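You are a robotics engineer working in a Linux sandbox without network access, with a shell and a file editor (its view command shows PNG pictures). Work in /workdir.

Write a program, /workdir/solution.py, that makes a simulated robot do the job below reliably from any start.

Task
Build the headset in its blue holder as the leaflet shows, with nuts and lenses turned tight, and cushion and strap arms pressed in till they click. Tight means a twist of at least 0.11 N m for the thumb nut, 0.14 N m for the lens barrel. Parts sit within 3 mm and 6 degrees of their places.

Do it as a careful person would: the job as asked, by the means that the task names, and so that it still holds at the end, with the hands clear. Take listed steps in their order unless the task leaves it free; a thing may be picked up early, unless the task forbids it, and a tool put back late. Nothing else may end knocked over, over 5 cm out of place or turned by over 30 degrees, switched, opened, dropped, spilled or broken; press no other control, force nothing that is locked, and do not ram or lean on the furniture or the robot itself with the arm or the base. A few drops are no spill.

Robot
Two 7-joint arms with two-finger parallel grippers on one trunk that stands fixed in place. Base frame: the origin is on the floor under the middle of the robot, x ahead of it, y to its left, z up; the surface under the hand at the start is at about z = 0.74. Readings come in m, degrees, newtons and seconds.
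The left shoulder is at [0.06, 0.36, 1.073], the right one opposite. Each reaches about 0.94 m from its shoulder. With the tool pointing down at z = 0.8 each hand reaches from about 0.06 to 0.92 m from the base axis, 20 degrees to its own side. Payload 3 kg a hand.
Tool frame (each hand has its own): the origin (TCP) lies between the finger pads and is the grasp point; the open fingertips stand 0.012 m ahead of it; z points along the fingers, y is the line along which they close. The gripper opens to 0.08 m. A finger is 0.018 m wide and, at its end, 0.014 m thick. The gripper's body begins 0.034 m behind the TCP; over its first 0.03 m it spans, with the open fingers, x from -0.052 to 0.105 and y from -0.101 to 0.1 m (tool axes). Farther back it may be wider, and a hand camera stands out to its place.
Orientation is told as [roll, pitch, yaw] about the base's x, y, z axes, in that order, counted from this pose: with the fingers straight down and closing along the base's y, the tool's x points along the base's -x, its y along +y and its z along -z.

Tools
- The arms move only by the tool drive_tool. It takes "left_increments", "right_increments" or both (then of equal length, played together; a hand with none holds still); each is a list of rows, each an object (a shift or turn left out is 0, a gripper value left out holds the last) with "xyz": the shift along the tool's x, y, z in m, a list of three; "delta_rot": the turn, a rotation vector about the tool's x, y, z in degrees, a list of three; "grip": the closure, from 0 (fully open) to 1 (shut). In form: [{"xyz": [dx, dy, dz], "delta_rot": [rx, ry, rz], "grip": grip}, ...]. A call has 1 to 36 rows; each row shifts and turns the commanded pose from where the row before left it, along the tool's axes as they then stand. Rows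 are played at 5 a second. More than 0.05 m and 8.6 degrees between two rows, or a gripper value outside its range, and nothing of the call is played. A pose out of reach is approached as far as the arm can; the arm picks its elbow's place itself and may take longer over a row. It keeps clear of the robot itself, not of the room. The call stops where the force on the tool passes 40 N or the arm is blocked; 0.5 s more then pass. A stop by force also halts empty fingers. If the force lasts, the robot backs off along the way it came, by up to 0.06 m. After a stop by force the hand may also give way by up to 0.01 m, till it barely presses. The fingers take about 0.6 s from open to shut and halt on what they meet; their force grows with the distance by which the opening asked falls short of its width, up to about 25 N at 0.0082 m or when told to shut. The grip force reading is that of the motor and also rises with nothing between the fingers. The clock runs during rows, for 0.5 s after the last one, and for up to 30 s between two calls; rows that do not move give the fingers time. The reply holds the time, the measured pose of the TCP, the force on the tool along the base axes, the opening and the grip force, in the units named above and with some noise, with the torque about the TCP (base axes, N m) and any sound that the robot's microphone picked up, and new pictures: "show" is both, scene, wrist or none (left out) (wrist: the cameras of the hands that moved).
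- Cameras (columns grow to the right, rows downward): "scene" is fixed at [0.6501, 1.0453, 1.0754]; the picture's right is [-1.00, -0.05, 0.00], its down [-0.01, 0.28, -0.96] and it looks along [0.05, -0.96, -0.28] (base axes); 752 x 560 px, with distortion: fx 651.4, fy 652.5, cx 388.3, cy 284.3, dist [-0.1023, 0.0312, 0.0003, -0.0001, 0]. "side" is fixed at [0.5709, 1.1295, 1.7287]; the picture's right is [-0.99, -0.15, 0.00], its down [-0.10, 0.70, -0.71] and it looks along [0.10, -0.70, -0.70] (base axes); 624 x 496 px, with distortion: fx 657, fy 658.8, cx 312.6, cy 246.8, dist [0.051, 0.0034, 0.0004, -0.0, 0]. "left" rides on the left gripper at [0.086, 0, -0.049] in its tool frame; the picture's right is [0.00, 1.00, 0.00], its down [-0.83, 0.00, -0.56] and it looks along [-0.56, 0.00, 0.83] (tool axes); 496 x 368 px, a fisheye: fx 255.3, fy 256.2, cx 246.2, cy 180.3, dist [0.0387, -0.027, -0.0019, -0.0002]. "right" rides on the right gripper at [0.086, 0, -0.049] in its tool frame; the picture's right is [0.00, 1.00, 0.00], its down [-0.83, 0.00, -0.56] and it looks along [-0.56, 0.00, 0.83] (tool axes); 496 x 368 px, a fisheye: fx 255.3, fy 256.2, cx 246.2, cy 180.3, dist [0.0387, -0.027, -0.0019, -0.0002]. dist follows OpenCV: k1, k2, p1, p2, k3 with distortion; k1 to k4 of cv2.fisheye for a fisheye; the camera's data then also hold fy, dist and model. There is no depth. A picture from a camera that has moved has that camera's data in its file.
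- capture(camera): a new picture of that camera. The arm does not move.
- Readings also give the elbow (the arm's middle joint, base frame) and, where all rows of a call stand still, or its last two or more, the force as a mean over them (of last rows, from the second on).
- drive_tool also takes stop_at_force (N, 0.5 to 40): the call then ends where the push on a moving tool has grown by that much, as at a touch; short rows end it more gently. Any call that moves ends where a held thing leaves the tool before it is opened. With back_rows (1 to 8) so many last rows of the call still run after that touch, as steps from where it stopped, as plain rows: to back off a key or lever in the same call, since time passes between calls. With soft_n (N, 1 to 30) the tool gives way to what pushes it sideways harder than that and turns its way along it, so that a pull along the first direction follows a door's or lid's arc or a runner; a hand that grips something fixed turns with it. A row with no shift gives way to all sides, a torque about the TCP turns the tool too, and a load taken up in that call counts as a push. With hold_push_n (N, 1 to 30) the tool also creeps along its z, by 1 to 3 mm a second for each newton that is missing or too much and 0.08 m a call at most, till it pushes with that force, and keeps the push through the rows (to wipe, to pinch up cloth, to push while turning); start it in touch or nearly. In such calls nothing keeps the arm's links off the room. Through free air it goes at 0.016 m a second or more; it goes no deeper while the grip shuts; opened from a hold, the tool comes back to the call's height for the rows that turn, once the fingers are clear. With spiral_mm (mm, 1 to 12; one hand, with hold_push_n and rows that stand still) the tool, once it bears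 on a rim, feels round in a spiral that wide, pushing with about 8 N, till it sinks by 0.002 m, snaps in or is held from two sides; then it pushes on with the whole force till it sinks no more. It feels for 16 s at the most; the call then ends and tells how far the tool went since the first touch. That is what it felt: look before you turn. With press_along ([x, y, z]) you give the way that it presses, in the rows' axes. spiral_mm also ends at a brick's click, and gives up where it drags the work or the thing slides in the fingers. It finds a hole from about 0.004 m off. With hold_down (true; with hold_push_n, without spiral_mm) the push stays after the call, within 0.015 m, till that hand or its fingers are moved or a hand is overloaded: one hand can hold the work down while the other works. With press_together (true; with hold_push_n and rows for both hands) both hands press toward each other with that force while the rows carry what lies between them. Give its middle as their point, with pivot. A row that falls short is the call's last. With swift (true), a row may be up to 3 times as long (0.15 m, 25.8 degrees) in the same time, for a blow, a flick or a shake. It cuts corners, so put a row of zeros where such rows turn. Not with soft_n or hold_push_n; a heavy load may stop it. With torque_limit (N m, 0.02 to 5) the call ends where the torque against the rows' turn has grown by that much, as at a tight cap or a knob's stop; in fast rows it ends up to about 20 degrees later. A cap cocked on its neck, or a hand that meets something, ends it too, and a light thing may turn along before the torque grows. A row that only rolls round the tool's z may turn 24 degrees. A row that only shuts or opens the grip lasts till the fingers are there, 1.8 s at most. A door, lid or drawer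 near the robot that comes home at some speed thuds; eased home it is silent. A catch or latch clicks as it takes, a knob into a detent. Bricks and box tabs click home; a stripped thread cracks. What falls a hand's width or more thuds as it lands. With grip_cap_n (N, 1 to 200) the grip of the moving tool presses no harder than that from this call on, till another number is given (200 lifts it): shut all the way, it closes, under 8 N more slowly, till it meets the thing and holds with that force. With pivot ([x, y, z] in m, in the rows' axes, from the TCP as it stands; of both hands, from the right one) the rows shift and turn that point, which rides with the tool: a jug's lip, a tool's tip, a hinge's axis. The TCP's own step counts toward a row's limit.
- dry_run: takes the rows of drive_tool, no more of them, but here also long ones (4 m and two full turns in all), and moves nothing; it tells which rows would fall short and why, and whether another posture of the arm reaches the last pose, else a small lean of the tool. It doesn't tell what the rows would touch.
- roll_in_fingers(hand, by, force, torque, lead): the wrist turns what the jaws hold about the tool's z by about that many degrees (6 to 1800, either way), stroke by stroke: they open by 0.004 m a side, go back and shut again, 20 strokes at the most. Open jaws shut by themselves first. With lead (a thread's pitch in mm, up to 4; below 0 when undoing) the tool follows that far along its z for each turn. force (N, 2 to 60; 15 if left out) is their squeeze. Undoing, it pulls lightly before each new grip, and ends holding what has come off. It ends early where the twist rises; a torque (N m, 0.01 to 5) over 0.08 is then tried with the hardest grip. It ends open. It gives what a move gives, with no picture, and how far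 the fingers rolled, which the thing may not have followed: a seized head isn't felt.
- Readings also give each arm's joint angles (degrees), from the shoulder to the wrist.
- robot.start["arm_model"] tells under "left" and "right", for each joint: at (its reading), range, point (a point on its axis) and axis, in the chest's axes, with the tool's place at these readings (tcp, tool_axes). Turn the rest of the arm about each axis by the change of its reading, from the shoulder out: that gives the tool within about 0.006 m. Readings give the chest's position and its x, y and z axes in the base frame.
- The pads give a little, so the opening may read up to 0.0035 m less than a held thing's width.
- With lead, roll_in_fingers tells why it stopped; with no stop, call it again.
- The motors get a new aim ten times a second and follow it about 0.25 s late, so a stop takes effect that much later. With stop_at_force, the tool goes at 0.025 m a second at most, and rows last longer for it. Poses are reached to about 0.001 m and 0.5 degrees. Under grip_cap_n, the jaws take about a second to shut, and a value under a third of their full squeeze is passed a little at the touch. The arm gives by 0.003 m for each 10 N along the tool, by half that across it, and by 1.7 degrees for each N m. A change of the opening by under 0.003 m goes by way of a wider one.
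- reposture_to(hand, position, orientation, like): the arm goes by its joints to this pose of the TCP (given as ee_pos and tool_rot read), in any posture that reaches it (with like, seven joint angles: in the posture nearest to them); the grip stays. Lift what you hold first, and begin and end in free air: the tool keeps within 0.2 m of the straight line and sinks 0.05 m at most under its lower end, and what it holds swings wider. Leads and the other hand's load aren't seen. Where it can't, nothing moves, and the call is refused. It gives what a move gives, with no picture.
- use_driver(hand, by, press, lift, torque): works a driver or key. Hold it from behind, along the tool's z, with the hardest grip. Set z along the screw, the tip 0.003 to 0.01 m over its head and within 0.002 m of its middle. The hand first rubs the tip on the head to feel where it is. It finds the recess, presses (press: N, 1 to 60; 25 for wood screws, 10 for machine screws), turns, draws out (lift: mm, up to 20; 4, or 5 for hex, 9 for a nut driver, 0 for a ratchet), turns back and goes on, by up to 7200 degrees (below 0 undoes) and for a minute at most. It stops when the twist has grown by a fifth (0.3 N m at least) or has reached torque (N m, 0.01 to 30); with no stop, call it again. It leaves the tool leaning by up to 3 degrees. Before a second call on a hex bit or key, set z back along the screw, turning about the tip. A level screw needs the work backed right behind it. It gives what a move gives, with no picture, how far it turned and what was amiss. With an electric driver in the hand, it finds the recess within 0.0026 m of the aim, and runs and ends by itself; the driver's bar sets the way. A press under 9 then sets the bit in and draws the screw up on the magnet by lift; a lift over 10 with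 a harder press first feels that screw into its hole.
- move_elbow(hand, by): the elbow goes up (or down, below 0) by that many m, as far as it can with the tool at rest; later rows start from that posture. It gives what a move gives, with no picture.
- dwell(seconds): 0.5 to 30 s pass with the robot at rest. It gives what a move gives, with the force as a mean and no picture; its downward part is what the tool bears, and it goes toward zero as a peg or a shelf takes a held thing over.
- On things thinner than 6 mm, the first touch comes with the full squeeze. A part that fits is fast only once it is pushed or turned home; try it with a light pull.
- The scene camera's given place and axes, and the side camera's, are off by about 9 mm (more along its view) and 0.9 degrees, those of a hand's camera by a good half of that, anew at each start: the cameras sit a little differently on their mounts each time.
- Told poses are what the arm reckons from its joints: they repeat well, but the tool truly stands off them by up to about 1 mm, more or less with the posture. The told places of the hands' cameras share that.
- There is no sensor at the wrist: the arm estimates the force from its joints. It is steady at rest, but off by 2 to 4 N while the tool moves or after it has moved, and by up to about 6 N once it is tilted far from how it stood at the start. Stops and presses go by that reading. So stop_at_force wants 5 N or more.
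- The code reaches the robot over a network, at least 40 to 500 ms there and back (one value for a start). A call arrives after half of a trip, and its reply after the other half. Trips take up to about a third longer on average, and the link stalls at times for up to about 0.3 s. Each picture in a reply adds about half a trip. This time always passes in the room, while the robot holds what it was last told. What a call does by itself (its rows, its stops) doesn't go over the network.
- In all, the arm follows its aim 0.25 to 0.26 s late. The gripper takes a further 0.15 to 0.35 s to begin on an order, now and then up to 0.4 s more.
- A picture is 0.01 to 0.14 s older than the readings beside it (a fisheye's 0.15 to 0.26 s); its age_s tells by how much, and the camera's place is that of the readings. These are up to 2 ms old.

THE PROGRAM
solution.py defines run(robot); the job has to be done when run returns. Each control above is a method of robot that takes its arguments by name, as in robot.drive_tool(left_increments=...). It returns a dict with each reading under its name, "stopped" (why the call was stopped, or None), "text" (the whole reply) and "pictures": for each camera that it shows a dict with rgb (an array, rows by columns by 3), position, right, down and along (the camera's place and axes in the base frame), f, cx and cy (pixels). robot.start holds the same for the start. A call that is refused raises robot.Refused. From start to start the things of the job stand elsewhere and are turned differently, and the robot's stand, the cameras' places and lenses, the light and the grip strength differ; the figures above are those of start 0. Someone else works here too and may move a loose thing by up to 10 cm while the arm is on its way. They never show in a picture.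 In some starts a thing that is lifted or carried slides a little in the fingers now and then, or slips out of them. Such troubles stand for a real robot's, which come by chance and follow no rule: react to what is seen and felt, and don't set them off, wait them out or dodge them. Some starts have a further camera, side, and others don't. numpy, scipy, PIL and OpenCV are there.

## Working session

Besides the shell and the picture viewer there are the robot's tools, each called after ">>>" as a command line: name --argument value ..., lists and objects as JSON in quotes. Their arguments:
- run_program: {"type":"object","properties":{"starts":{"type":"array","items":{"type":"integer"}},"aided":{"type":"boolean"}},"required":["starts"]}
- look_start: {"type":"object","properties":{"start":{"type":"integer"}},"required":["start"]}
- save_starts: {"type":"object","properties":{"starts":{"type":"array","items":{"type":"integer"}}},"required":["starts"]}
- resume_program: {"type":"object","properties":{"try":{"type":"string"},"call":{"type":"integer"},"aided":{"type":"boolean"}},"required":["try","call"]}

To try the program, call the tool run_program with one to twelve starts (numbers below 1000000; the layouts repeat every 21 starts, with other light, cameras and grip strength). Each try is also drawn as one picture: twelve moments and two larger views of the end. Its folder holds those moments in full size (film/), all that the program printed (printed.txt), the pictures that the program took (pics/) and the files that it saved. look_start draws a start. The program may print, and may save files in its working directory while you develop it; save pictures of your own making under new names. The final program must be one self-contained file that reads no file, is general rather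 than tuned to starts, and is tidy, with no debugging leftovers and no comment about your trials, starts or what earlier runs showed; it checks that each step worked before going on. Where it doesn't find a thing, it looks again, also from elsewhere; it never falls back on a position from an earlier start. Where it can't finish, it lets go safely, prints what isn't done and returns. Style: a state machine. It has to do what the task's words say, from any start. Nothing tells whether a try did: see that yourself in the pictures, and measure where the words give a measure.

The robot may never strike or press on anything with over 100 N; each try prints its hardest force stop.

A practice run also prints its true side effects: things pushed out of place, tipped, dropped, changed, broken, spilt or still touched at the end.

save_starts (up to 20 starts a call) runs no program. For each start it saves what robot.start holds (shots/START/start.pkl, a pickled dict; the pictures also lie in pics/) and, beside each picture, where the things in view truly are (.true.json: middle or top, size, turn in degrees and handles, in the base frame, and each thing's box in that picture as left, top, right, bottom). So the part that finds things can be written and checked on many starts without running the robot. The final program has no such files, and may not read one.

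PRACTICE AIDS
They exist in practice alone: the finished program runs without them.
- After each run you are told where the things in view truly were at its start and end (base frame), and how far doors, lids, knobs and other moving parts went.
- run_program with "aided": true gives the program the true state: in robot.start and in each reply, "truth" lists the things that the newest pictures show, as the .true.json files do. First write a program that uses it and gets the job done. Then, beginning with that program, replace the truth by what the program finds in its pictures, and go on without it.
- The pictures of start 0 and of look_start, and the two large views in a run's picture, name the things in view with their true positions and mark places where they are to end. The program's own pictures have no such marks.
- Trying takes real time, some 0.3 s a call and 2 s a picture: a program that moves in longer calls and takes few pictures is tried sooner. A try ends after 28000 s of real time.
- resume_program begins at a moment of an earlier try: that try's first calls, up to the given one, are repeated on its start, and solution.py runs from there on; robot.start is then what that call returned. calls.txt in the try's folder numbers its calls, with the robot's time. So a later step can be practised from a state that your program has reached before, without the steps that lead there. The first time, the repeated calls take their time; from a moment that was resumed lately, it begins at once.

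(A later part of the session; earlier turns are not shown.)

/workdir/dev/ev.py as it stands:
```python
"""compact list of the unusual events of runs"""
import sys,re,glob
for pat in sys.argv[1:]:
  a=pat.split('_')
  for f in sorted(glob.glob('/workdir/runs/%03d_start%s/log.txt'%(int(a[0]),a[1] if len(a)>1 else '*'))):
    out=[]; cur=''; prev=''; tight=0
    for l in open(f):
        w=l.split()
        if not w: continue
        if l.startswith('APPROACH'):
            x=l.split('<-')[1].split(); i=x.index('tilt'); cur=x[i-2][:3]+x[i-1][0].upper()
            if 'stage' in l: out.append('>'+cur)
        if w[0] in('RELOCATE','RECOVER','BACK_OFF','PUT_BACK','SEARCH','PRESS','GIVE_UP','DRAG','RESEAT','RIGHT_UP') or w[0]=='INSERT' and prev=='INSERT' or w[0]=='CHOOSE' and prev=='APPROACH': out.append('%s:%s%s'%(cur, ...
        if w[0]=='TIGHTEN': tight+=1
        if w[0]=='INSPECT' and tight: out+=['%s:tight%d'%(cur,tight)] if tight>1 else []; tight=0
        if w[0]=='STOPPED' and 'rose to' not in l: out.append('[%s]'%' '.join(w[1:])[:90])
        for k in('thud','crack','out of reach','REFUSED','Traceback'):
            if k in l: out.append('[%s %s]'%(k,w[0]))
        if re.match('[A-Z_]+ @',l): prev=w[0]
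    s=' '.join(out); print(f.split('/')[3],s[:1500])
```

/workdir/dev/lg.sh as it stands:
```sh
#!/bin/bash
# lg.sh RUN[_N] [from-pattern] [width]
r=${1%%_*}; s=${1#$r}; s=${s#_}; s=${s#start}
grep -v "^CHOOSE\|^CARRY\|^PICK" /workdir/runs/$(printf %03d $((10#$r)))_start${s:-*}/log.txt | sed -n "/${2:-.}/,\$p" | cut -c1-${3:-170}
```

```bash
cd /workdir; python3 dev/ev.py 28; dev/lg.sh 28_28 "APPROACH @7" 200 | head -170
```

```text
028_start21 >nutL >armR [stopped in row 14 (left hand): the held thing left the tool; the commanded pose is now the] batL:recover@118 batL:relocate@119 >batL >barR >barR [stopped in row 8 (left hand): the held thing left the tool; the commanded pose is now the ] armL:recover@344 armL:relocate@345 [thud #369] [stopped in row 36 (right hand): the held thing left the tool; the commanded pose is now th] armR:recover@369 armR:relocate@370 >armR
028_start25 >scrL >armR fanR:relocate@101 >fanL >carL >scrL houR:relocate@211 barR:search@303 barR:search@331 cusR:press@376 >armR
028_start28 >barR barR:choose@35 >barR >armR fanL:insert@122 fanL:insert@134 fanL:put_back@146 >batL carL:insert@206 carL:insert@217 carL:put_back@231 carL:relocate@240 carL:relocate@249 carL:relocate@256 carL:insert@273 carL:insert@281 carL:put_back@289 carL:relocate@295 carL:relocate@303 carL:relocate@311 carL:relocate@319 carL:search@325 carL:relocate@333 carL:relocate@341 carL:relocate@349 carL:relocate@357 carL:relocate@365 carL:relocate@373 carL:relocate@381 carL:relocate@389 carL:relocate@397 carL:relocate@405 carL:relocate@413 carL:relocate@421 carL:relocate@429 carL:relocate@437 carL:give_up@443
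028_start32 >nutR modL:search@62 modL:search@89 modL:choose@112 >carL scrL:insert@221 scrR:insert@254 nutR:relocate@313 nutR:tight7 >barR cusR:insert@419 cusR:insert@430 cusR:put_back@438 cusR:press@457 >armL [stopped in row 2 (left hand): the force on the tool passed its limit at 40 N (the readings] armL:back_off@482 armL:put_back@483 armL:choose@489 armL:insert@505 >armL
028_start33 >armL >modL boaL:insert@95 boaL:insert@106 boaL:put_back@114 boaL:insert@133 boaL:insert@141 boaL:put_back@149 boaL:insert@168 boaL:insert@179 boaL:put_back@187 boaL:insert@206 boaL:insert@214 boaL:put_back@222 boaL:give_up@233
028_start35 >armL armL:relocate@37 >armR >modL modL:relocate@77 >scrL [stopped in row 5 (right hand): the held thing left the tool; the commanded pose is now the] houR:back_off@196 >nutR nutL:tight4 nutL:search@259
APPROACH @71 right camera module <- camera module left tilt 30 final cost 1.1 open 30 [672.4 460.2 35.2]
  #72 175s L 31r  [672.8 459.4 807.5] [0.1 30.2 -54.7] w30.1 F [-0.1 1.4 -1.0] Tz 0.34 q7 -54 
      TRUE camera module [0.671, 0.463, 0.748] yaw -144.0 tilt 0 [0.74, 0.756]
     fit p73 camera module sup 0.74 n65 [0.28 3.42 -0.08 -0.00 0.00 0.03]
  #74 176s L 3r  [671.9 461.9 785.4] [0.1 30.2 -54.7] w30.1 F [-1.4 2.0 0.6] Tz 0.25 q7 -54 
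  #75 178s L 7r saf=8.0 [671.2 462.2 763.3] [0.1 30.2 -54.7] w30.1 F [0.1 3.1 -0.1] Tz 0.20 q7 -54 
  #76 179s L 2r  [671.2 462.3 763.3] [-0.4 30.0 -54.9] w15.0 F [0.6 2.2 0.2] Tz 0.25 q7 -54 
      TRUE camera module [0.671, 0.462, 0.748] yaw -144.0 tilt 0 [0.74, 0.756]
     fit p77 camera module sup 0.72 n47 [-0.06 0.18 -0.01 -0.00 -0.00 -0.15]
  #78 186s L 32r  [723.6 2.2 798.1] pg[-0.14 -0.99 22.80 0.20 -0.17 0.08] w15.0 F [-1.0 0.6 -0.4] Tz 0.28 q7 -117 
INSERT @78
      TRUE camera module [0.724, 0.002, 0.783] yaw 90.0 tilt 0 [0.775, 0.791]
     fit p79 camera module sup 0.69 n47 [0.02 -0.07 0.01 -0.01 -0.04 0.01]
     fit p79 camera module sup 0.70 n47 [-0.01 -0.07 -0.05 -0.04 -0.25 0.04]
     fit p79 cover sup 0.70 n349 [0.08 0.48 -0.39 -0.00 -0.01 0.05]
  #80 188s L 2r  [724.6 1.9 789.6] pg[-0.03 -0.54 14.31 0.16 -0.16 0.04] w15.0 F [-0.2 0.2 0.0] Tz 0.15 q7 -117 
  #81 190s L 10r saf=8.0 [725.4 1.6 775.0] pg[0.27 0.26 -0.29 0.16 -0.16 0.04] w15.0 F [0.4 0.3 4.1] Tz 0.29 q7 -117 
      TRUE camera module [0.726, 0.002, 0.76] yaw 90.0 tilt 0 [0.752, 0.768]
     fit p82 camera module sup 0.57 n47 [-0.00 -0.02 0.04 -0.00 0.04 0.00]
     fit p82 camera module sup 0.59 n47 [-0.18 -0.05 0.64 -0.01 0.85 -0.03]
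     fit p82 cover sup 0.67 n350 [0.13 0.18 -0.39 -0.01 -0.00 -0.07]
  #83 192s L 2r  [725.6 1.7 772.9] [-0.4 29.8 179.8] w21.0 F [0.3 -1.0 0.8] Tz 0.33 q7 -117 
INSPECT @83
  #84 193s L 4r  [725.5 2.3 812.6] [-0.4 29.8 179.8] w21.0 F [0.4 0.4 -1.3] Tz 0.15 q7 -119 
      TRUE camera module [0.726, 0.002, 0.76] yaw 90.0 tilt 0 [0.752, 0.768]
     fit p85 cover sup 0.71 n351 [-1.06 -0.20 -0.33 -0.00 -0.00 -0.17]
     fit p85 camera module sup 0.73 n65 [0.44 0.30 -0.07 -0.02 0.02 -0.06]
     fit p85 camera module sup 0.73 n65 [0.39 0.08 -0.53 -0.31 0.26 -0.32]
APPROACH @85 main board <- main board left tilt 10 final cost 0.4 open 30 [715.6 272.5 -86.3]
  #86 197s L 16r  [716.1 273.0 805.4] [-0.3 10.1 -176.6] w30.1 F [-0.7 -0.4 -0.8] Tz 0.31 q7 -155 
      TRUE main board [0.716, 0.271, 0.746] yaw -86.0 tilt 0 [0.74, 0.753]
     fit p87 main board sup 0.62 n396 [1.18 1.16 -0.27 -0.00 -0.01 -0.03]
  #88 198s L 3r  [716.7 271.2 782.1] [-0.3 10.1 -176.6] w30.1 F [0.6 0.3 -0.2] Tz 0.27 q7 -154 
  #89 200s L 7r saf=8.0 [716.4 271.5 759.5] [0.2 9.8 -176.1] w30.1 F [0.9 1.0 0.1] Tz 0.34 q7 -154 
  #90 202s L 2r  [716.4 271.5 759.5] [0.2 9.8 -176.1] w15.0 F [1.3 0.8 -0.4] Tz 0.24 q7 -154 
      TRUE main board [0.716, 0.271, 0.747] yaw -86.0 tilt 0 [0.74, 0.753]
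     fit p91 main board sup 0.51 n297 [-0.59 0.23 -0.07 0.01 0.01 -0.03]
  #92 205s L 14r  [764.9 48.7 831.7] pg[0.51 -0.50 56.73 0.21 -0.09 0.15] w15.0 F [-0.6 1.0 -0.2] Tz -0.04 q7 -145 
INSERT @92
      TRUE main board [0.765, 0.048, 0.819] yaw -90.0 tilt 0 [0.812, 0.825]
     fit p93 main board sup 0.55 n296 [0.19 0.08 -0.26 0.03 0.14 0.09]
     fit p93 main board sup 0.68 n296 [0.52 0.20 -0.94 0.31 -0.28 0.27]
     fit p93 cover sup 0.83 n130 [-0.39 -0.56 -0.53 -0.00 -0.00 0.03]
  #94 206s L 2r  [765.4 49.6 824.5] pg[0.17 0.01 48.59 0.13 -0.00 -0.14] w15.0 F [-0.4 0.8 -0.1] Tz 0.20 q7 -145 
  #95 212s L 27r saf=8.0 [766.0 49.9 775.5] pg[-0.06 0.60 -0.41 0.13 -0.20 -0.17] w15.0 F [0.7 -1.2 2.6] Tz 0.35 q7 -145 
      TRUE main board [0.766, 0.05, 0.763] yaw -90.0 tilt 0 [0.756, 0.769]
     fit p96 main board sup 0.52 n289 [-0.08 0.04 -0.09 0.04 0.00 -0.01]
     fit p96 main board sup 0.53 n289 [-0.15 0.04 -0.11 0.04 -0.10 -0.05]
     fit p96 cover sup 0.76 n217 [0.31 0.05 -0.45 -0.00 -0.02 -0.31]
  #97 214s L 2r  [766.0 50.2 775.1] [0.0 10.2 179.4] w21.0 F [0.4 0.6 2.1] Tz 0.33 q7 -145 
INSPECT @97
  #98 215s L 4r  [766.7 50.5 815.3] [0.1 10.2 179.4] w21.0 F [0.3 0.5 -0.2] Tz 0.02 q7 -145 
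      TRUE main board [0.766, 0.048, 0.762] yaw -90.0 tilt 0 [0.756, 0.769]
     fit p99 cover sup 0.73 n261 [1.00 0.32 -0.13 -0.00 -0.01 -0.10]
     fit p99 main board sup 0.57 n374 [0.55 0.66 -0.28 -0.05 -0.13 0.03]
     fit p99 main board sup 0.57 n374 [0.54 0.62 -0.46 -0.58 -0.26 0.09]
APPROACH @99 fan <- fan left tilt -10 final cost 2.5 open 54 [609.2 513.4 36.4]
  #100 224s L 36r  [601.2 506.9 803.8] [0.1 -10.0 36.0] w54.1 F [0.4 0.9 -0.3] Tz 0.18 q7 -2 
  #101 225s L 1r  [601.2 506.9 803.9] [0.1 -10.0 36.0] w54.1 F [0.3 1.1 0.1] Tz 0.13 q7 -2 
      TRUE cooling fan [0.609, 0.513, 0.745] yaw 127.0 tilt 0 [0.74, 0.75]
     fit p102 fan sup 0.71 n84 [-0.56 0.43 -0.09 0.00 0.01 -0.04]
  #103 226s L 3r  [600.4 506.5 781.3] [0.1 -10.0 36.0] w54.1 F [0.4 0.7 0.2] Tz 0.18 q7 -4 
  #104 228s L 7r saf=8.0 [600.0 507.4 757.5] [0.1 -10.0 36.0] w54.1 F [0.4 0.8 0.3] Tz 0.43 q7 -6 
  #105 229s L 2r  [600.0 507.3 757.6] [0.1 -10.0 36.0] w38.7 F [0.0 0.9 1.2] Tz 0.43 q7 -6 
      TRUE cooling fan [0.609, 0.514, 0.745] yaw 127.0 tilt 0 [0.74, 0.75]
     fit p106 fan sup 0.53 n57 [-1.23 -0.13 -0.12 0.00 0.01 -0.83]
  #107 236s L 32r  [766.9 18.9 792.6] pg[0.06 1.42 17.31 0.00 -0.19 0.34] w38.7 F [-0.6 0.5 -0.5] Tz 0.26 q7 -72 
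INSERT @107
      TRUE cooling fan [0.767, 0.008, 0.78] yaw 1.0 tilt 0 [0.775, 0.785]
     fit p108 fan sup 0.51 n60 [-0.00 -0.00 -0.02 0.02 0.03 -0.03]
     fit p108 fan sup 0.52 n59 [0.18 0.02 0.74 0.03 1.53 -0.13]
     fit p108 cover sup 0.49 n465 [-0.39 0.90 -0.41 -0.01 -0.01 -0.15]
  #109 238s L 2r  [767.8 19.5 784.8] pg[-0.20 1.51 9.48 0.02 -0.16 0.46] w38.7 F [0.2 -0.2 -0.2] Tz 0.51 q7 -72 
  #110 240s L 7r saf=8.0 [768.9 19.3 779.8] pg[-0.02 2.73 4.48 0.41 -0.15 0.43] w38.7 F [0.2 -0.1 0.1] Tz 0.35 q7 -72 STOP 7 force
  #111 244s L 20r saf=24.0 [766.4 19.6 778.1] pg[-0.33 -0.06 2.75 -0.18 0.04 -0.17] w38.7 F [-0.6 1.2 3.1] Tz 0.23 q7 -72 
  #112 245s L 2r  [766.1 19.6 778.1] pg[-0.33 -0.36 2.75 -0.18 0.04 -0.17] w38.7 F [-0.2 -0.7 0.6] Tz 0.22 q7 -72 
  #113 246s L 4r saf=8.0 [767.2 19.7 778.0] pg[-0.38 0.73 2.69 -0.28 -0.16 -0.09] w38.7 F [-1.4 0.9 6.5] Tz 0.33 q7 -72 
  #114 251s L 20r saf=24.0 [767.1 19.6 778.1] pg[-0.35 0.64 2.75 -0.18 0.04 -0.17] w38.7 F [-1.0 3.3 5.7] Tz 0.12 q7 -72 
  #115 252s L 2r  [766.5 19.6 778.3] pg[-0.33 0.08 2.95 -0.08 0.04 -0.16] w38.7 F [-0.3 1.0 1.9] Tz 0.11 q7 -72 
  #116 253s L 4r saf=8.0 [767.5 19.5 778.0] pg[-0.19 1.03 2.69 -0.28 -0.16 -0.09] w38.7 F [-2.4 1.4 8.2] Tz 0.11 q7 -72 
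      TRUE cooling fan [0.767, 0.008, 0.765] yaw 0.0 tilt 0 [0.76, 0.77]
     fit p117 fan sup 0.50 n57 [0.22 -0.08 0.18 -0.01 0.13 -0.02]
     fit p117 fan sup 0.51 n56 [-0.17 -0.03 0.40 -0.04 -4.57 -0.08]
     fit p117 cover sup 0.44 n427 [0.17 0.16 -0.51 -0.01 -0.03 -0.03]
  #118 254s L 2r saf=8.0 [767.2 19.8 778.0] pg[-0.33 0.64 2.93 -0.09 -0.53 0.36] w38.7 F [-1.1 1.7 6.9] Tz 0.15 q7 -72 
  #119 259s L 20r saf=24.0 [767.4 19.7 778.1] pg[-0.26 0.87 3.01 0.01 -0.42 0.37] w38.7 F [0.0 2.2 3.4] Tz 0.20 q7 -72 
  #120 260s L 2r  [766.7 19.8 778.2] pg[-0.41 0.20 3.07 0.10 -0.22 0.39] w38.7 F [0.7 0.9 0.0] Tz 0.27 q7 -72 
  #121 261s L 4r saf=8.0 [767.2 19.9 778.1] pg[-0.52 0.53 2.98 -0.19 -0.23 -0.06] w38.7 F [1.1 0.0 1.4] Tz 0.05 q7 -72 STOP 4 force
  #122 263s L 4r  [766.9 19.6 789.7] pg[-0.22 0.27 14.58 -0.09 -0.23 -0.04] w38.7 F [1.0 0.6 -1.6] Tz 0.13 q7 -72 
INSERT @122
      TRUE cooling fan [0.767, 0.008, 0.777] yaw 0.0 tilt 0 [0.772, 0.782]
     fit p123 fan sup 0.48 n61 [-0.05 0.02 -0.12 0.01 0.07 0.01]
     fit p123 fan sup 0.53 n61 [0.23 0.03 0.46 -0.00 1.30 -0.02]
     fit p123 cover sup 0.50 n449 [-0.10 0.52 -0.49 -0.01 -0.02 0.39]
  #124 264s L 2r  [767.5 19.6 784.0] pg[-0.31 0.26 8.66 0.11 0.35 0.12] w38.7 F [0.0 1.2 -1.2] Tz 0.21 q7 -71 
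  #125 266s L 7r saf=8.0 [768.1 19.8 778.2] pg[-0.45 0.78 2.89 -0.08 0.14 -0.02] w38.7 F [-0.3 -0.3 -0.5] Tz 0.19 q7 -72 STOP 7 force
  #126 270s L 20r saf=24.0 [767.7 19.8 777.9] pg[-0.42 0.33 2.61 -0.18 0.04 -0.14] w38.7 F [0.3 2.9 3.5] Tz 0.15 q7 -72 
  #127 271s L 2r  [767.1 19.7 778.2] pg[-0.34 -0.27 2.89 -0.18 0.14 -0.14] w38.7 F [0.3 3.3 0.5] Tz 0.15 q7 -71 
  #128 273s L 4r saf=8.0 [767.4 19.7 778.0] pg[-0.29 -0.04 2.73 -0.38 -0.06 -0.17] w38.7 F [1.0 0.3 0.5] Tz 0.10 q7 -72 STOP 4 force
      TRUE cooling fan [0.767, 0.008, 0.765] yaw 0.0 tilt 0 [0.76, 0.77]
     fit p129 fan sup 0.50 n56 [0.16 -0.20 0.10 -0.04 0.05 -0.06]
     fit p129 fan sup 0.50 n56 [-0.17 -0.08 0.33 0.00 -4.58 -0.13]
     fit p129 cover sup 0.46 n427 [0.04 -0.39 -0.47 -0.01 -0.02 -0.02]
  #130 274s L 4r saf=8.0 [767.9 19.7 778.0] pg[-0.16 0.69 2.84 -0.32 -0.10 -0.09] w38.7 F [1.3 0.4 -0.4] Tz 0.18 q7 -72 STOP 4 force
  #131 279s L 20r saf=24.0 [768.0 19.7 777.7] pg[-0.13 0.71 2.56 -0.51 -0.21 -0.23] w38.7 F [0.3 2.3 5.1] Tz -0.01 q7 -72 
  #132 280s L 2r  [767.6 19.5 778.1] pg[0.01 0.38 2.92 -0.32 -0.00 -0.19] w38.7 F [1.8 3.6 0.6] Tz 0.04 q7 -72 
  #133 281s L 4r saf=8.0 [768.0 19.6 777.5] pg[-0.00 0.69 2.38 -0.61 -0.31 -0.15] w38.7 F [-0.9 2.4 7.1] Tz 0.11 q7 -72 
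  #134 283s L 4r  [766.9 20.2 789.6] pg[-0.65 -0.32 14.44 -0.32 -0.10 -0.09] w38.7 F [-0.2 0.5 0.6] Tz 0.00 q7 -71 
INSERT @134
      TRUE cooling fan [0.767, 0.009, 0.777] yaw 0.0 tilt 0 [0.772, 0.782]
     fit p135 fan sup 0.52 n56 [-0.06 0.11 -0.08 0.04 0.04 0.05]
     fit p135 fan sup 0.50 n61 [-0.13 0.08 -0.04 0.07 0.08 0.12]
     fit p135 cover sup 0.45 n446 [-0.01 -0.11 -0.26 -0.01 -0.00 -0.08]
  #136 284s L 2r  [766.9 19.7 784.7] pg[-0.22 -0.03 9.45 -0.28 -0.06 0.03] w38.7 F [-0.2 -0.6 -0.3] Tz 0.28 q7 -71 
  #137 286s L 7r saf=8.0 [767.7 19.8 777.9] pg[-0.33 0.84 2.65 0.02 -0.06 -0.11] w38.7 F [-0.3 2.4 6.4] Tz 0.20 q7 -72 
  #138 290s L 20r saf=24.0 [767.4 19.7 778.1] pg[-0.26 0.56 2.83 0.11 0.04 -0.19] w38.7 F [0.0 1.8 3.4] Tz 0.12 q7 -72 
  #139 291s L 2r  [767.1 19.7 778.2] pg[-0.29 0.31 2.91 0.21 0.14 -0.08] w38.7 F [0.3 3.0 -0.1] Tz 0.21 q7 -71 
  #140 293s L 4r saf=8.0 [767.0 19.7 778.1] pg[-0.26 0.11 2.83 -0.08 0.04 -0.13] w38.7 F [0.4 1.6 0.5] Tz 0.16 q7 -71 STOP 4 force
      TRUE cooling fan [0.767, 0.008, 0.765] yaw 0.0 tilt 0 [0.76, 0.771]
     fit p141 fan sup 0.52 n57 [0.05 -0.09 -0.01 -0.05 0.06 -0.03]
     fit p141 fan sup 0.53 n57 [-0.19 0.02 -0.02 -0.07 -4.87 0.01]
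     fit p141 cover sup 0.45 n427 [0.09 0.09 -0.35 -0.01 -0.01 -0.01]
  #142 295s L 4r saf=8.0 [767.5 19.8 777.9] pg[-0.36 0.36 2.65 -0.33 -0.10 -0.09] w38.7 F [1.3 0.6 2.3] Tz 0.06 q7 -72 STOP 4 force
  #143 299s L 20r saf=24.0 [767.5 19.8 777.8] pg[-0.36 0.41 2.55 -0.13 -0.10 -0.15] w38.7 F [-1.4 2.7 4.7] Tz 0.03 q7 -72 
  #144 300s L 2r  [767.3 19.8 778.1] pg[-0.39 0.28 2.83 0.06 -0.00 -0.12] w38.7 F [0.3 0.9 0.7] Tz 0.09 q7 -71 
  #145 301s L 4r saf=8.0 [767.5 19.8 777.8] pg[-0.36 0.41 2.55 -0.13 -0.10 -0.15] w38.7 F [-2.1 4.7 5.8] Tz 0.12 q7 -72 
  #146 303s L 4r  [767.3 18.6 790.2] pg[0.81 0.30 14.93 0.06 -0.00 -0.12] w38.7 F [0.4 2.1 -0.5] Tz -0.05 q7 -71 
PUT_BACK @146
SET_DOWN @146
  #147 307s L 17r  [570.7 -40.4 775.7] pg[-0.07 0.33 18.01 -0.04 0.10 -0.18] w38.7 F [0.3 0.6 -0.4] Tz -0.04 q7 -61 
  #148 309s L 8r saf=8.0 [571.2 -40.8 757.9] pg[0.32 0.83 0.21 -0.04 0.10 -0.18] w38.7 F [-1.2 1.1 3.7] Tz 0.33 q7 -61 
  #149 310s L 2r  [571.0 -41.0 756.1] [0.1 -10.3 -89.1] w44.8 F [0.0 1.9 0.2] Tz 0.16 q7 -61 
  #150 312s L 4r  [570.8 -40.7 800.5] [0.1 -10.3 -89.1] w44.8 F [-1.2 0.2 -0.2] Tz 0.07 q7 -60 
APPROACH @150 fan <- fan left tilt -10 final cost 3.1 open 54 [570.8 -50.3 -90.2]
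  #151 316s L 16r  [559.6 -50.6 803.2] [-0.3 -10.2 -0.1] w53.8 F [-0.2 0.5 -1.0] Tz 0.09 q7 30 
      TRUE cooling fan [0.571, -0.052, 0.745] yaw 1.0 tilt 0 [0.74, 0.75]
     fit p152 fan sup 0.66 n84 [1.61 0.54 -0.07 -0.01 -0.00 0.49]
  #153 318s L 3r  [559.1 -51.6 779.8] [-0.1 -9.7 0.3] w53.8 F [0.9 1.6 -0.6] Tz 0.29 q7 30 
  #154 319s L 7r saf=8.0 [560.3 -52.3 757.9] [-0.1 -9.7 0.3] w53.8 F [0.3 -0.2 0.5] Tz 0.38 q7 30 
  #155 321s L 2r  [560.3 -52.2 757.8] [0.3 -9.9 0.2] w38.7 F [-0.1 0.1 0.4] Tz 0.20 q7 30 
      TRUE cooling fan [0.572, -0.052, 0.745] yaw 1.0 tilt 0 [0.74, 0.75]
     fit p156 fan sup 0.64 n58 [0.31 -0.05 -0.08 -0.03 -0.00 -0.60]
  #157 327s L 24r  [766.6 21.7 792.6] pg[-0.77 -0.02 17.16 0.20 -0.16 0.19] w38.7 F [0.0 0.8 0.8] Tz 0.18 q7 -72 
INSERT @157
      TRUE cooling fan [0.766, 0.01, 0.78] yaw -90.0 tilt 0 [0.775, 0.785]
     fit p158 fan sup 0.51 n57 [-0.03 0.07 -0.10 0.04 0.01 0.01]
     fit p158 fan sup 0.52 n57 [0.03 0.08 -0.35 0.10 -0.39 0.05]
     fit p158 cover sup 0.47 n463 [0.14 0.09 -0.12 -0.01 0.00 -0.05]
  #159 328s L 2r  [766.1 20.8 785.2] pg[-0.05 -0.47 9.66 0.23 -0.16 0.26] w38.7 F [-0.5 0.3 0.0] Tz 0.19 q7 -72 
  #160 330s L 7r saf=8.0 [766.6 21.1 775.5] pg[-0.35 -0.01 -0.04 0.13 -0.16 0.24] w38.7 F [-0.5 1.9 2.0] Tz 0.31 q7 -72 
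      TRUE cooling fan [0.767, 0.009, 0.763] yaw -90.0 tilt 0 [0.758, 0.768]
     fit p161 fan sup 0.39 n40 [-0.04 -0.08 -0.08 -0.03 -0.03 -0.03]
     fit p161 fan sup 0.42 n39 [0.15 -0.05 -0.02 -0.10 2.07 -0.08]
     fit p161 cover sup 0.47 n419 [-0.01 -0.22 -0.44 -0.01 -0.02 -0.10]
  #162 332s L 2r  [766.7 21.2 775.3] [0.4 -10.0 -90.6] w44.6 F [-0.3 1.2 2.0] Tz 0.30 q7 -72 
INSPECT @162
  #163 333s L 4r  [766.7 21.7 816.2] [0.5 -10.1 -90.6] w44.8 F [0.0 0.6 -0.1] Tz 0.07 q7 -72 
      TRUE cooling fan [0.767, 0.009, 0.763] yaw -90.0 tilt 0 [0.758, 0.768]
     fit p164 cover sup 0.52 n642 [1.05 0.19 0.11 0.00 -0.02 0.11]
     fit p164 fan sup 0.57 n68 [-0.76 0.41 0.08 0.03 0.01 -0.09]
     fit p164 fan sup 0.48 n84 [-0.77 0.88 -0.26 0.43 0.25 -0.31]
APPROACH @164 battery <- battery left tilt 20 stage cost 1.7 open 62 [824.7 195.3 134.8]
  #165 337s L 17r  [823.4 195.1 804.6] [0.0 20.1 -135.0] w61.8 F [-0.3 0.9 -1.9] Tz 0.09 q7 -106 
      TRUE flat battery [0.827, 0.194, 0.745] yaw -45.0 tilt 0 [0.74, 0.75]
     fit p166 battery sup 0.66 n112 [-2.29 -2.01 -0.15 -0.00 -0.00 0.39]
  #167 339s L 3r  [826.7 195.0 781.2] [0.0 20.1 -134.9] w61.8 F [-0.2 0.9 0.0] Tz 0.22 q7 -106 
  #168 341s L 7r saf=8.0 [826.4 194.9 760.3] [0.0 20.1 -134.9] w61.8 F [-0.7 -0.7 -1.2] Tz 0.36 q7 -106 
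  #169 342s L 2r  [826.4 194.8 760.3] [0.1 20.2 -134.9] w46.6 F [-0.3 -0.8 -0.8] Tz 0.34 q7 -106 
      TRUE flat battery [0.827, 0.195, 0.745] yaw -45.0 tilt 0 [0.74, 0.75]
     fit p170 battery sup 0.66 n92 [0.63 -0.02 -0.08 -0.01 -0.00 -0.24]
```

```bash
cd /workdir; dev/lg.sh 28_28 "APPROACH @18" 180 | sed -n 1,120p
```

```text
APPROACH @188 screen carrier <- screen carrier left tilt 0 final cost 0.6 open 70 [797.9 367.2 -87.2]
  #189 376s L 16r  [797.7 367.6 803.3] [0.0 0.1 -87.5] w69.8 F [-0.6 0.3 -0.3] Tz 0.17 q7 -92 
      TRUE screen carrier [0.798, 0.367, 0.749] yaw -87.0 tilt 0 [0.74, 0.759]
     fit p190 screen carrier sup 0.49 n300 [0.11 0.14 -0.22 -0.00 0.00 -0.28]
     fit p190 screen carrier sup 0.49 n300 [0.09 0.21 -0.21 -0.00 0.00 -0.23]
  #191 378s L 3r  [797.8 367.3 780.9] [0.0 0.1 -87.5] w69.8 F [-0.7 1.4 -1.2] Tz 0.14 q7 -92 
  #192 380s L 7r saf=8.0 [797.8 367.4 758.1] [0.0 0.1 -87.5] w69.8 F [-0.3 -0.6 -0.7] Tz 0.49 q7 -92 
  #193 381s L 2r  [797.8 367.4 758.1] [0.0 0.1 -87.5] w54.7 F [-0.2 -0.8 -0.3] Tz 0.44 q7 -92 
      TRUE screen carrier [0.798, 0.367, 0.75] yaw -87.0 tilt 0 [0.74, 0.759]
     fit p194 screen carrier sup 0.57 n248 [-0.22 -0.12 -0.15 0.00 -0.01 0.15]
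  #195 386s L 17r  [766.6 48.7 831.7] pg[0.31 0.44 55.85 0.10 -0.01 0.21] w54.7 F [-0.1 1.7 -0.4] Tz 0.30 q7 -69 
INSERT @195
      TRUE screen carrier [0.766, 0.049, 0.823] yaw -90.0 tilt 0 [0.813, 0.833]
     fit p196 screen carrier sup 0.63 n248 [0.03 -0.01 -0.12 0.12 0.01 0.07]
     fit p196 screen carrier sup 0.64 n248 [0.04 -0.03 -0.15 0.22 0.01 0.06]
     fit p196 cover sup 0.45 n80 [-1.09 0.18 0.01 -0.00 -0.00 -0.20]
  #197 387s L 2r  [766.9 50.1 822.8] pg[0.00 0.62 46.83 0.32 -0.00 -0.02] w54.7 F [0.1 0.5 -0.7] Tz 0.21 q7 -69 
  #198 388s L 26r saf=8.0 [767.3 49.8 820.9] pg[0.24 0.89 44.93 -0.08 0.20 -0.02] w54.7 F [0.2 0.7 -0.2] Tz 0.19 q7 -69 STOP 5 force
  #199 393s L 20r saf=24.0 [765.8 49.8 820.4] pg[0.32 -0.51 44.43 0.22 0.00 -0.02] w54.9 F [-1.2 -1.1 3.8] Tz 0.21 q7 -69 
  #200 394s L 2r  [766.0 50.8 821.2] pg[-0.59 -0.32 45.23 0.22 -0.30 -0.12] w54.7 F [-0.5 -0.2 0.4] Tz 0.13 q7 -69 
  #201 396s L 25r saf=8.0 [765.8 49.4 814.3] pg[0.81 -0.54 38.33 0.12 -0.30 -0.02] w54.9 F [0.3 0.4 -0.2] Tz 0.33 q7 -69 STOP 8 force
  #202 401s L 20r saf=24.0 [766.9 49.6 813.9] pg[0.57 0.62 37.93 0.32 -0.20 -0.12] w54.9 F [1.0 -2.5 4.1] Tz 0.19 q7 -69 
  #203 402s L 2r  [766.0 49.7 814.1] pg[0.48 -0.34 38.13 0.12 -0.20 -0.12] w54.9 F [1.1 -3.7 0.5] Tz 0.27 q7 -69 
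  #204 403s L 22r saf=8.0 [766.4 49.7 814.0] pg[0.47 0.06 38.03 0.12 -0.20 -0.02] w54.9 F [0.6 -2.9 0.3] Tz 0.35 q7 -69 STOP 5 force
      TRUE screen carrier [0.766, 0.05, 0.806] yaw -90.0 tilt 6 [0.787, 0.825]
     fit p205 screen carrier sup 0.16 n252 [0.01 -0.14 -0.06 -0.03 0.03 0.04]
     fit p205 screen carrier sup 0.55 n279 [0.73 0.09 0.23 0.68 6.40 0.00]
     fit p205 cover sup 0.50 n71 [-0.28 0.11 0.01 -0.00 -0.00 -0.28]
  #206 405s L 4r  [766.8 52.5 828.5] pg[-1.44 0.29 52.84 -0.20 -0.00 0.19] w54.9 F [-0.8 -0.4 0.2] Tz 0.23 q7 -73 
INSERT @206
      TRUE screen carrier [0.767, 0.052, 0.82] yaw -90.0 tilt 0 [0.811, 0.83]
     fit p207 screen carrier sup 0.58 n279 [0.01 -0.03 0.05 0.21 0.02 -0.03]
     fit p207 screen carrier sup 0.59 n279 [0.02 -0.07 0.05 0.39 0.01 -0.03]
     fit p207 cover sup 0.34 n50 [0.32 0.05 -0.07 -0.00 -0.00 -0.02]
  #208 406s L 2r  [766.4 51.4 822.6] pg[-0.66 -0.07 46.99 0.11 0.01 0.20] w54.9 F [0.4 1.5 0.9] Tz 0.27 q7 -73 
  #209 408s L 26r saf=8.0 [766.9 52.0 820.9] pg[-1.39 0.45 45.28 0.21 0.41 0.11] w54.9 F [-0.4 -0.6 0.3] Tz 0.19 q7 -73 STOP 6 force
  #210 412s L 20r saf=24.0 [766.2 50.1 820.4] pg[0.61 -0.31 44.79 -0.09 0.11 0.07] w54.9 F [0.7 -0.7 3.2] Tz 0.01 q7 -73 
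  #211 413s L 2r  [765.6 50.3 820.5] pg[0.49 -0.95 44.89 -0.19 -0.08 0.06] w54.9 F [-0.6 0.1 0.0] Tz -0.01 q7 -73 
  #212 415s L 25r saf=8.0 [766.1 50.5 816.0] pg[0.28 -0.54 40.39 -0.49 -0.09 0.23] w54.9 F [-0.9 0.7 -0.5] Tz 0.22 q7 -73 STOP 6 force
  #213 420s L 20r saf=24.0 [766.2 50.6 815.7] pg[0.15 -0.30 40.09 0.01 0.01 -0.42] w54.9 F [-0.1 -1.9 1.8] Tz 0.34 q7 -73 
  #214 420s L 2r  [766.0 50.7 816.2] pg[0.14 -0.50 40.59 0.01 -0.29 -0.32] w54.9 F [-0.4 0.2 -1.7] Tz 0.23 q7 -73 
  #215 422s L 23r saf=8.0 [766.4 50.5 815.4] pg[0.24 -0.03 39.79 0.21 0.01 -0.09] w54.9 F [0.9 -0.3 1.1] Tz 0.20 q7 -73 STOP 5 force
      TRUE screen carrier [0.766, 0.05, 0.808] yaw -91.0 tilt 5 [0.79, 0.825]
     fit p216 screen carrier sup 0.14 n279 [-0.06 0.06 -0.08 0.01 -0.07 -0.13]
     fit p216 screen carrier sup 0.34 n273 [0.26 -0.08 -0.42 -0.08 6.11 -0.00]
     fit p216 cover sup 0.43 n48 [-0.23 0.08 -0.11 -0.00 -0.00 -0.00]
  #217 424s L 4r  [766.2 51.5 828.3] pg[-0.25 -0.53 52.29 -0.15 0.13 -0.35] w54.9 F [0.3 -0.2 0.5] Tz 0.15 q7 -77 
INSERT @217
      TRUE screen carrier [0.766, 0.05, 0.821] yaw -91.0 tilt 1 [0.81, 0.832]
     fit p218 screen carrier sup 0.35 n274 [-0.03 -0.11 -0.06 0.02 0.09 -0.09]
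     fit p218 screen carrier sup 0.36 n275 [0.12 -0.18 -0.19 -0.02 0.10 -0.26]
     fit p218 cover sup 0.29 n54 [2.34 -0.18 0.24 0.00 0.01 -0.16]
  #219 425s L 2r  [766.2 51.4 822.9] pg[-0.09 -0.69 46.84 -0.32 -0.18 0.12] w54.9 F [0.8 -0.3 1.5] Tz 0.28 q7 -77 
  #220 426s L 26r saf=8.0 [766.5 51.3 819.9] pg[-0.15 -0.36 43.83 -0.23 0.32 0.14] w55.0 F [0.0 0.9 -0.3] Tz 0.28 q7 -76 STOP 5 force
  #221 431s L 20r saf=24.0 [767.1 50.6 820.1] pg[0.70 0.44 44.04 0.36 -0.18 -0.23] w55.0 F [-0.8 -0.6 4.5] Tz 0.17 q7 -77 
  #222 432s L 2r  [766.3 51.3 820.8] pg[0.14 -0.41 44.75 0.26 -0.58 -0.25] w55.0 F [0.5 -0.5 0.6] Tz 0.04 q7 -78 
  #223 434s L 25r saf=8.0 [766.8 50.2 813.3] pg[1.10 0.02 37.24 -0.03 -0.18 -0.02] w55.0 F [0.2 1.4 0.0] Tz 0.40 q7 -77 STOP 8 force
  #224 439s L 20r saf=24.0 [767.1 50.4 813.0] pg[0.87 0.38 36.94 0.17 -0.08 -0.07] w55.0 F [0.1 -1.9 3.8] Tz 0.25 q7 -77 
  #225 440s L 2r  [766.0 50.4 813.3] pg[0.95 -0.75 37.24 0.07 -0.28 -0.20] w55.0 F [-0.2 -2.5 0.8] Tz 0.26 q7 -77 
  #226 441s L 21r saf=8.0 [766.7 50.3 812.2] pg[0.94 -0.01 36.14 0.17 0.02 0.13] w55.0 F [-0.7 -2.6 0.2] Tz 0.25 q7 -77 STOP 5 force
  #227 446s L 20r saf=24.0 [767.2 50.4 812.3] pg[0.90 0.45 36.24 0.07 -0.18 -0.10] w55.0 F [1.0 -4.4 2.3] Tz 0.23 q7 -77 
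  #228 447s L 2r  [766.3 50.6 812.6] pg[0.78 -0.49 36.54 -0.03 -0.38 -0.12] w55.0 F [0.2 -4.5 0.4] Tz 0.30 q7 -77 
  #229 448s L 21r saf=8.0 [766.7 50.3 812.2] pg[1.00 -0.08 36.14 -0.03 -0.18 -0.02] w55.0 F [-0.9 -2.0 1.1] Tz 0.28 q7 -77 STOP 4 force
      TRUE screen carrier [0.767, 0.05, 0.805] yaw -90.0 tilt 7 [0.785, 0.825]
     fit p230 screen carrier sup 0.14 n275 [0.08 -0.05 0.08 -0.02 0.13 -0.01]
     fit p230 screen carrier sup 0.19 n256 [-0.21 -0.13 -3.10 -0.09 4.26 0.30]
     fit p230 cover sup 0.32 n54 [0.07 0.09 -0.33 0.00 -0.01 0.07]
  #231 450s L 4r  [767.4 54.0 827.7] pg[-2.70 0.42 51.72 -0.05 -0.15 -0.10] w55.0 F [-0.7 0.8 -3.0] Tz 0.04 q7 -77 
PUT_BACK @231
SET_DOWN @231
  #232 455s L 21r  [751.0 252.8 778.0] pg[-2.74 2.26 19.62 0.55 -0.04 0.05] w55.0 F [1.1 1.3 2.0] Tz 0.39 q7 -8 
  #233 457s L 8r saf=8.0 [750.1 253.2 772.9] pg[-3.00 1.33 14.52 0.46 -0.43 -0.14] w54.9 F [0.8 0.5 1.4] Tz 0.29 q7 -8 STOP 5 force
  #234 458s L 2r  [749.8 252.1 772.9] [-1.2 -12.7 0.0] w61.0 F [0.8 0.1 0.4] Tz 0.39 q7 -8 
  #235 460s L 5r  [749.6 251.6 817.3] [-0.9 -12.3 -0.1] w61.0 F [-1.5 1.6 -0.3] Tz 0.12 q7 -6 
APPROACH @235 screen carrier <- screen carrier left tilt 0 final cost 2.6 open 70 [751.4 253.0 -0.1]
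  #236 461s L 4r  [751.5 252.8 803.1] [0.1 0.2 -0.2] w69.9 F [0.6 0.5 -0.2] Tz 0.20 q7 -3 
      TRUE screen carrier [0.754, 0.255, 0.754] yaw 3.0 tilt 12 [0.739, 0.769]
     fit p237 screen carrier sup 0.32 n300 [3.24 2.19 0.06 -0.00 0.00 1.85]
     fit p237 screen carrier sup 0.32 n300 [3.34 2.24 0.06 -0.00 -0.00 1.93]
  #238 462s L 3r  [754.8 255.0 780.3] [0.1 0.1 1.7] w69.9 F [0.0 1.1 0.3] Tz 0.31 q7 -1 
  #239 464s L 7r saf=8.0 [755.4 254.8 771.3] [-0.2 0.0 1.6] w69.8 F [0.5 1.4 2.3] Tz 0.12 q7 -2 STOP 6 force
  #240 466s L 4r  [755.1 254.9 815.1] [0.1 0.1 1.7] w69.9 F [-0.2 0.9 0.7] Tz 0.08 q7 -1 
RELOCATE @240
  #241 468s L 7r  [745.4 254.3 896.0] [0.3 14.7 1.6] w79.8 F [0.2 0.3 -0.7] Tz 0.12 q7 2 
      TRUE screen carrier [0.755, 0.264, 0.749] yaw 11.0 tilt 0 [0.74, 0.759]
     seen p242 screen carrier [(0.17, '[765 265 -169]'), (0.12, '[697 253 10]'), (0.11, '[728 259 20]')]
  #243 472s L 13r  [750.4 247.2 896.4] [0.1 14.8 61.7] w79.8 F [0.3 0.3 -0.1] Tz 0.13 q7 50 
      TRUE screen carrier [0.755, 0.264, 0.749] yaw 11.0 tilt 0 [0.74, 0.759]
     seen p244 screen carrier [(0.42, '[755 263 10]'), (0.2, '[732 259 11]'), (0.17, '[785 269 11]')]
APPROACH @244 screen carrier <- screen carrier left tilt 0 final cost 4.6 open 70 [755.0 263.3 10.1]
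  #245 477s L 14r  [754.3 263.1 802.6] [0.0 0.3 10.5] w69.9 F [-0.4 -0.3 0.4] Tz 0.28 q7 7 
      TRUE screen carrier [0.755, 0.264, 0.749] yaw 11.0 tilt 0 [0.74, 0.759]
     fit p246 screen carrier sup 0.54 n300 [0.58 0.16 -0.34 0.00 0.01 -0.00]
     fit p246 screen carrier sup 0.54 n300 [0.59 0.16 -0.34 0.00 0.01 0.00]
  #247 479s L 3r  [755.5 263.5 780.2] [0.0 0.3 10.0] w69.9 F [0.1 1.4 1.2] Tz 0.22 q7 5 
  #248 481s L 7r saf=8.0 [756.5 263.5 768.2] [-0.6 -0.4 9.7] w69.8 F [-0.3 2.0 2.9] Tz 0.21 q7 4 STOP 7 force
  #249 482s L 4r  [756.0 263.7 810.5] [-0.2 -0.2 9.7] w69.9 F [-0.7 1.2 -1.6] Tz 0.15 q7 6 
RELOCATE @249
  #250 484s L 7r  [747.2 261.3 894.5] [0.5 15.3 9.7] w79.8 F [0.3 0.4 0.1] Tz 0.17 q7 8 
      TRUE screen carrier [0.755, 0.264, 0.749] yaw 11.0 tilt 0 [0.74, 0.759]
     seen p251 screen carrier [(0.31, '[755 263 10]'), (0.15, '[731 259 11]'), (0.11, '[789 269 9]')]
APPROACH @251 screen carrier <- screen carrier left tilt 0 final cost 6.6 open 70 [754.8 263.2 10.2]
  #252 488s L 8r  [754.5 262.9 801.3] [0.3 0.3 10.2] w69.9 F [0.7 1.5 0.1] Tz 0.43 q7 6 
      TRUE screen carrier [0.755, 0.264, 0.749] yaw 11.0 tilt 0 [0.74, 0.759]
     fit p253 screen carrier sup 0.52 n300 [0.68 0.22 -0.31 0.00 0.01 0.02]
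     fit p253 screen carrier sup 0.52 n300 [0.68 0.22 -0.31 0.00 0.00 0.02]
  #254 489s L 3r  [754.7 262.9 778.4] [0.3 0.3 10.2] w70.1 F [-0.2 0.2 0.0] Tz 0.30 q7 6 
  #255 491s L 7r saf=8.0 [756.1 263.4 768.3] [-0.3 0.1 10.0] w70.1 F [1.9 1.5 3.8] Tz 0.23 q7 5 STOP 6 force
  #256 492s L 4r  [754.5 262.8 811.2] [0.3 0.2 10.0] w69.9 F [1.2 0.5 -0.3] Tz 0.02 q7 6 
RELOCATE @256
  #257 494s L 7r  [746.5 260.5 894.5] [0.8 15.1 10.4] w79.8 F [-0.1 0.0 -1.7] Tz 0.05 q7 9 
      TRUE screen carrier [0.755, 0.264, 0.749] yaw 11.0 tilt 0 [0.74, 0.759]
     seen p258 screen carrier [(0.32, '[755 263 10]'), (0.13, '[795 270 -170]'), (0.1, '[728 259 -157]')]
APPROACH @258 screen carrier <- screen carrier left tilt 0 final cost 8.6 open 70 [754.9 263.4 10.2]
  #259 498s L 8r  [753.8 262.9 801.3] [0.8 0.1 10.5] w69.9 F [0.2 0.2 -0.1] Tz 0.41 q7 7 
      TRUE screen carrier [0.755, 0.264, 0.749] yaw 11.0 tilt 0 [0.74, 0.759]
     fit p260 screen carrier sup 0.53 n300 [0.65 0.29 -0.36 0.00 0.01 -0.14]
     fit p260 screen carrier sup 0.54 n300 [0.66 0.30 -0.36 0.00 0.01 -0.13]
  #261 500s L 3r  [754.1 263.2 778.8] [0.8 0.1 10.5] w69.9 F [-0.3 0.8 1.2] Tz 0.37 q7 7 
  #262 502s L 7r saf=8.0 [754.2 263.8 756.2] [0.8 0.1 10.5] w69.9 F [-0.3 0.6 -1.1] Tz 0.45 q7 7 
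```

```bash
cd /workdir; python3 dev/fv.py 28_28 3 196 205 237r 242r 246r 260r && echo ok; dev/lg.sh 28_28 "." 260 | grep -A1 "mounts"; cat runs/028_start28/printed.txt | tail -5; ls runs/028_start28
```

```text
ok
  mounts ['[-2.11 5.80 -4.32 0.04 -0.16 -0.02]', '[-2.95 -0.26 -0.47 0.02 -0.38 -0.00]'] holder [760.09 49.70 740.00 -0.00 -0.00 -90.50]
  parts [('module', '[676 421 64]'), ('module', '[672 460 35]'), ('board', '[716 272 -86]'), ('fan', '[609 513 36]'), ('battery', '[825 195 135]'), ('carrier', '[798 367 -87]'), ('screen', '[617 433 21]'), ('screen', '[631 171 57]'), ('housing', '[908 -321 26]
Giving up: too many tries to fetch the screen carrier.
Not fitted: screen carrier, left eye screen, right eye screen, visor housing, left thumb nut, right thumb nut, left lens barrel, right lens barrel, face cushion, left strap arm, right strap arm.
done ['battery'] calls 446 real 661
calls.txt
ck
film
film.png
fits.pkl
log.txt
pics
printed.txt
solution.py
```

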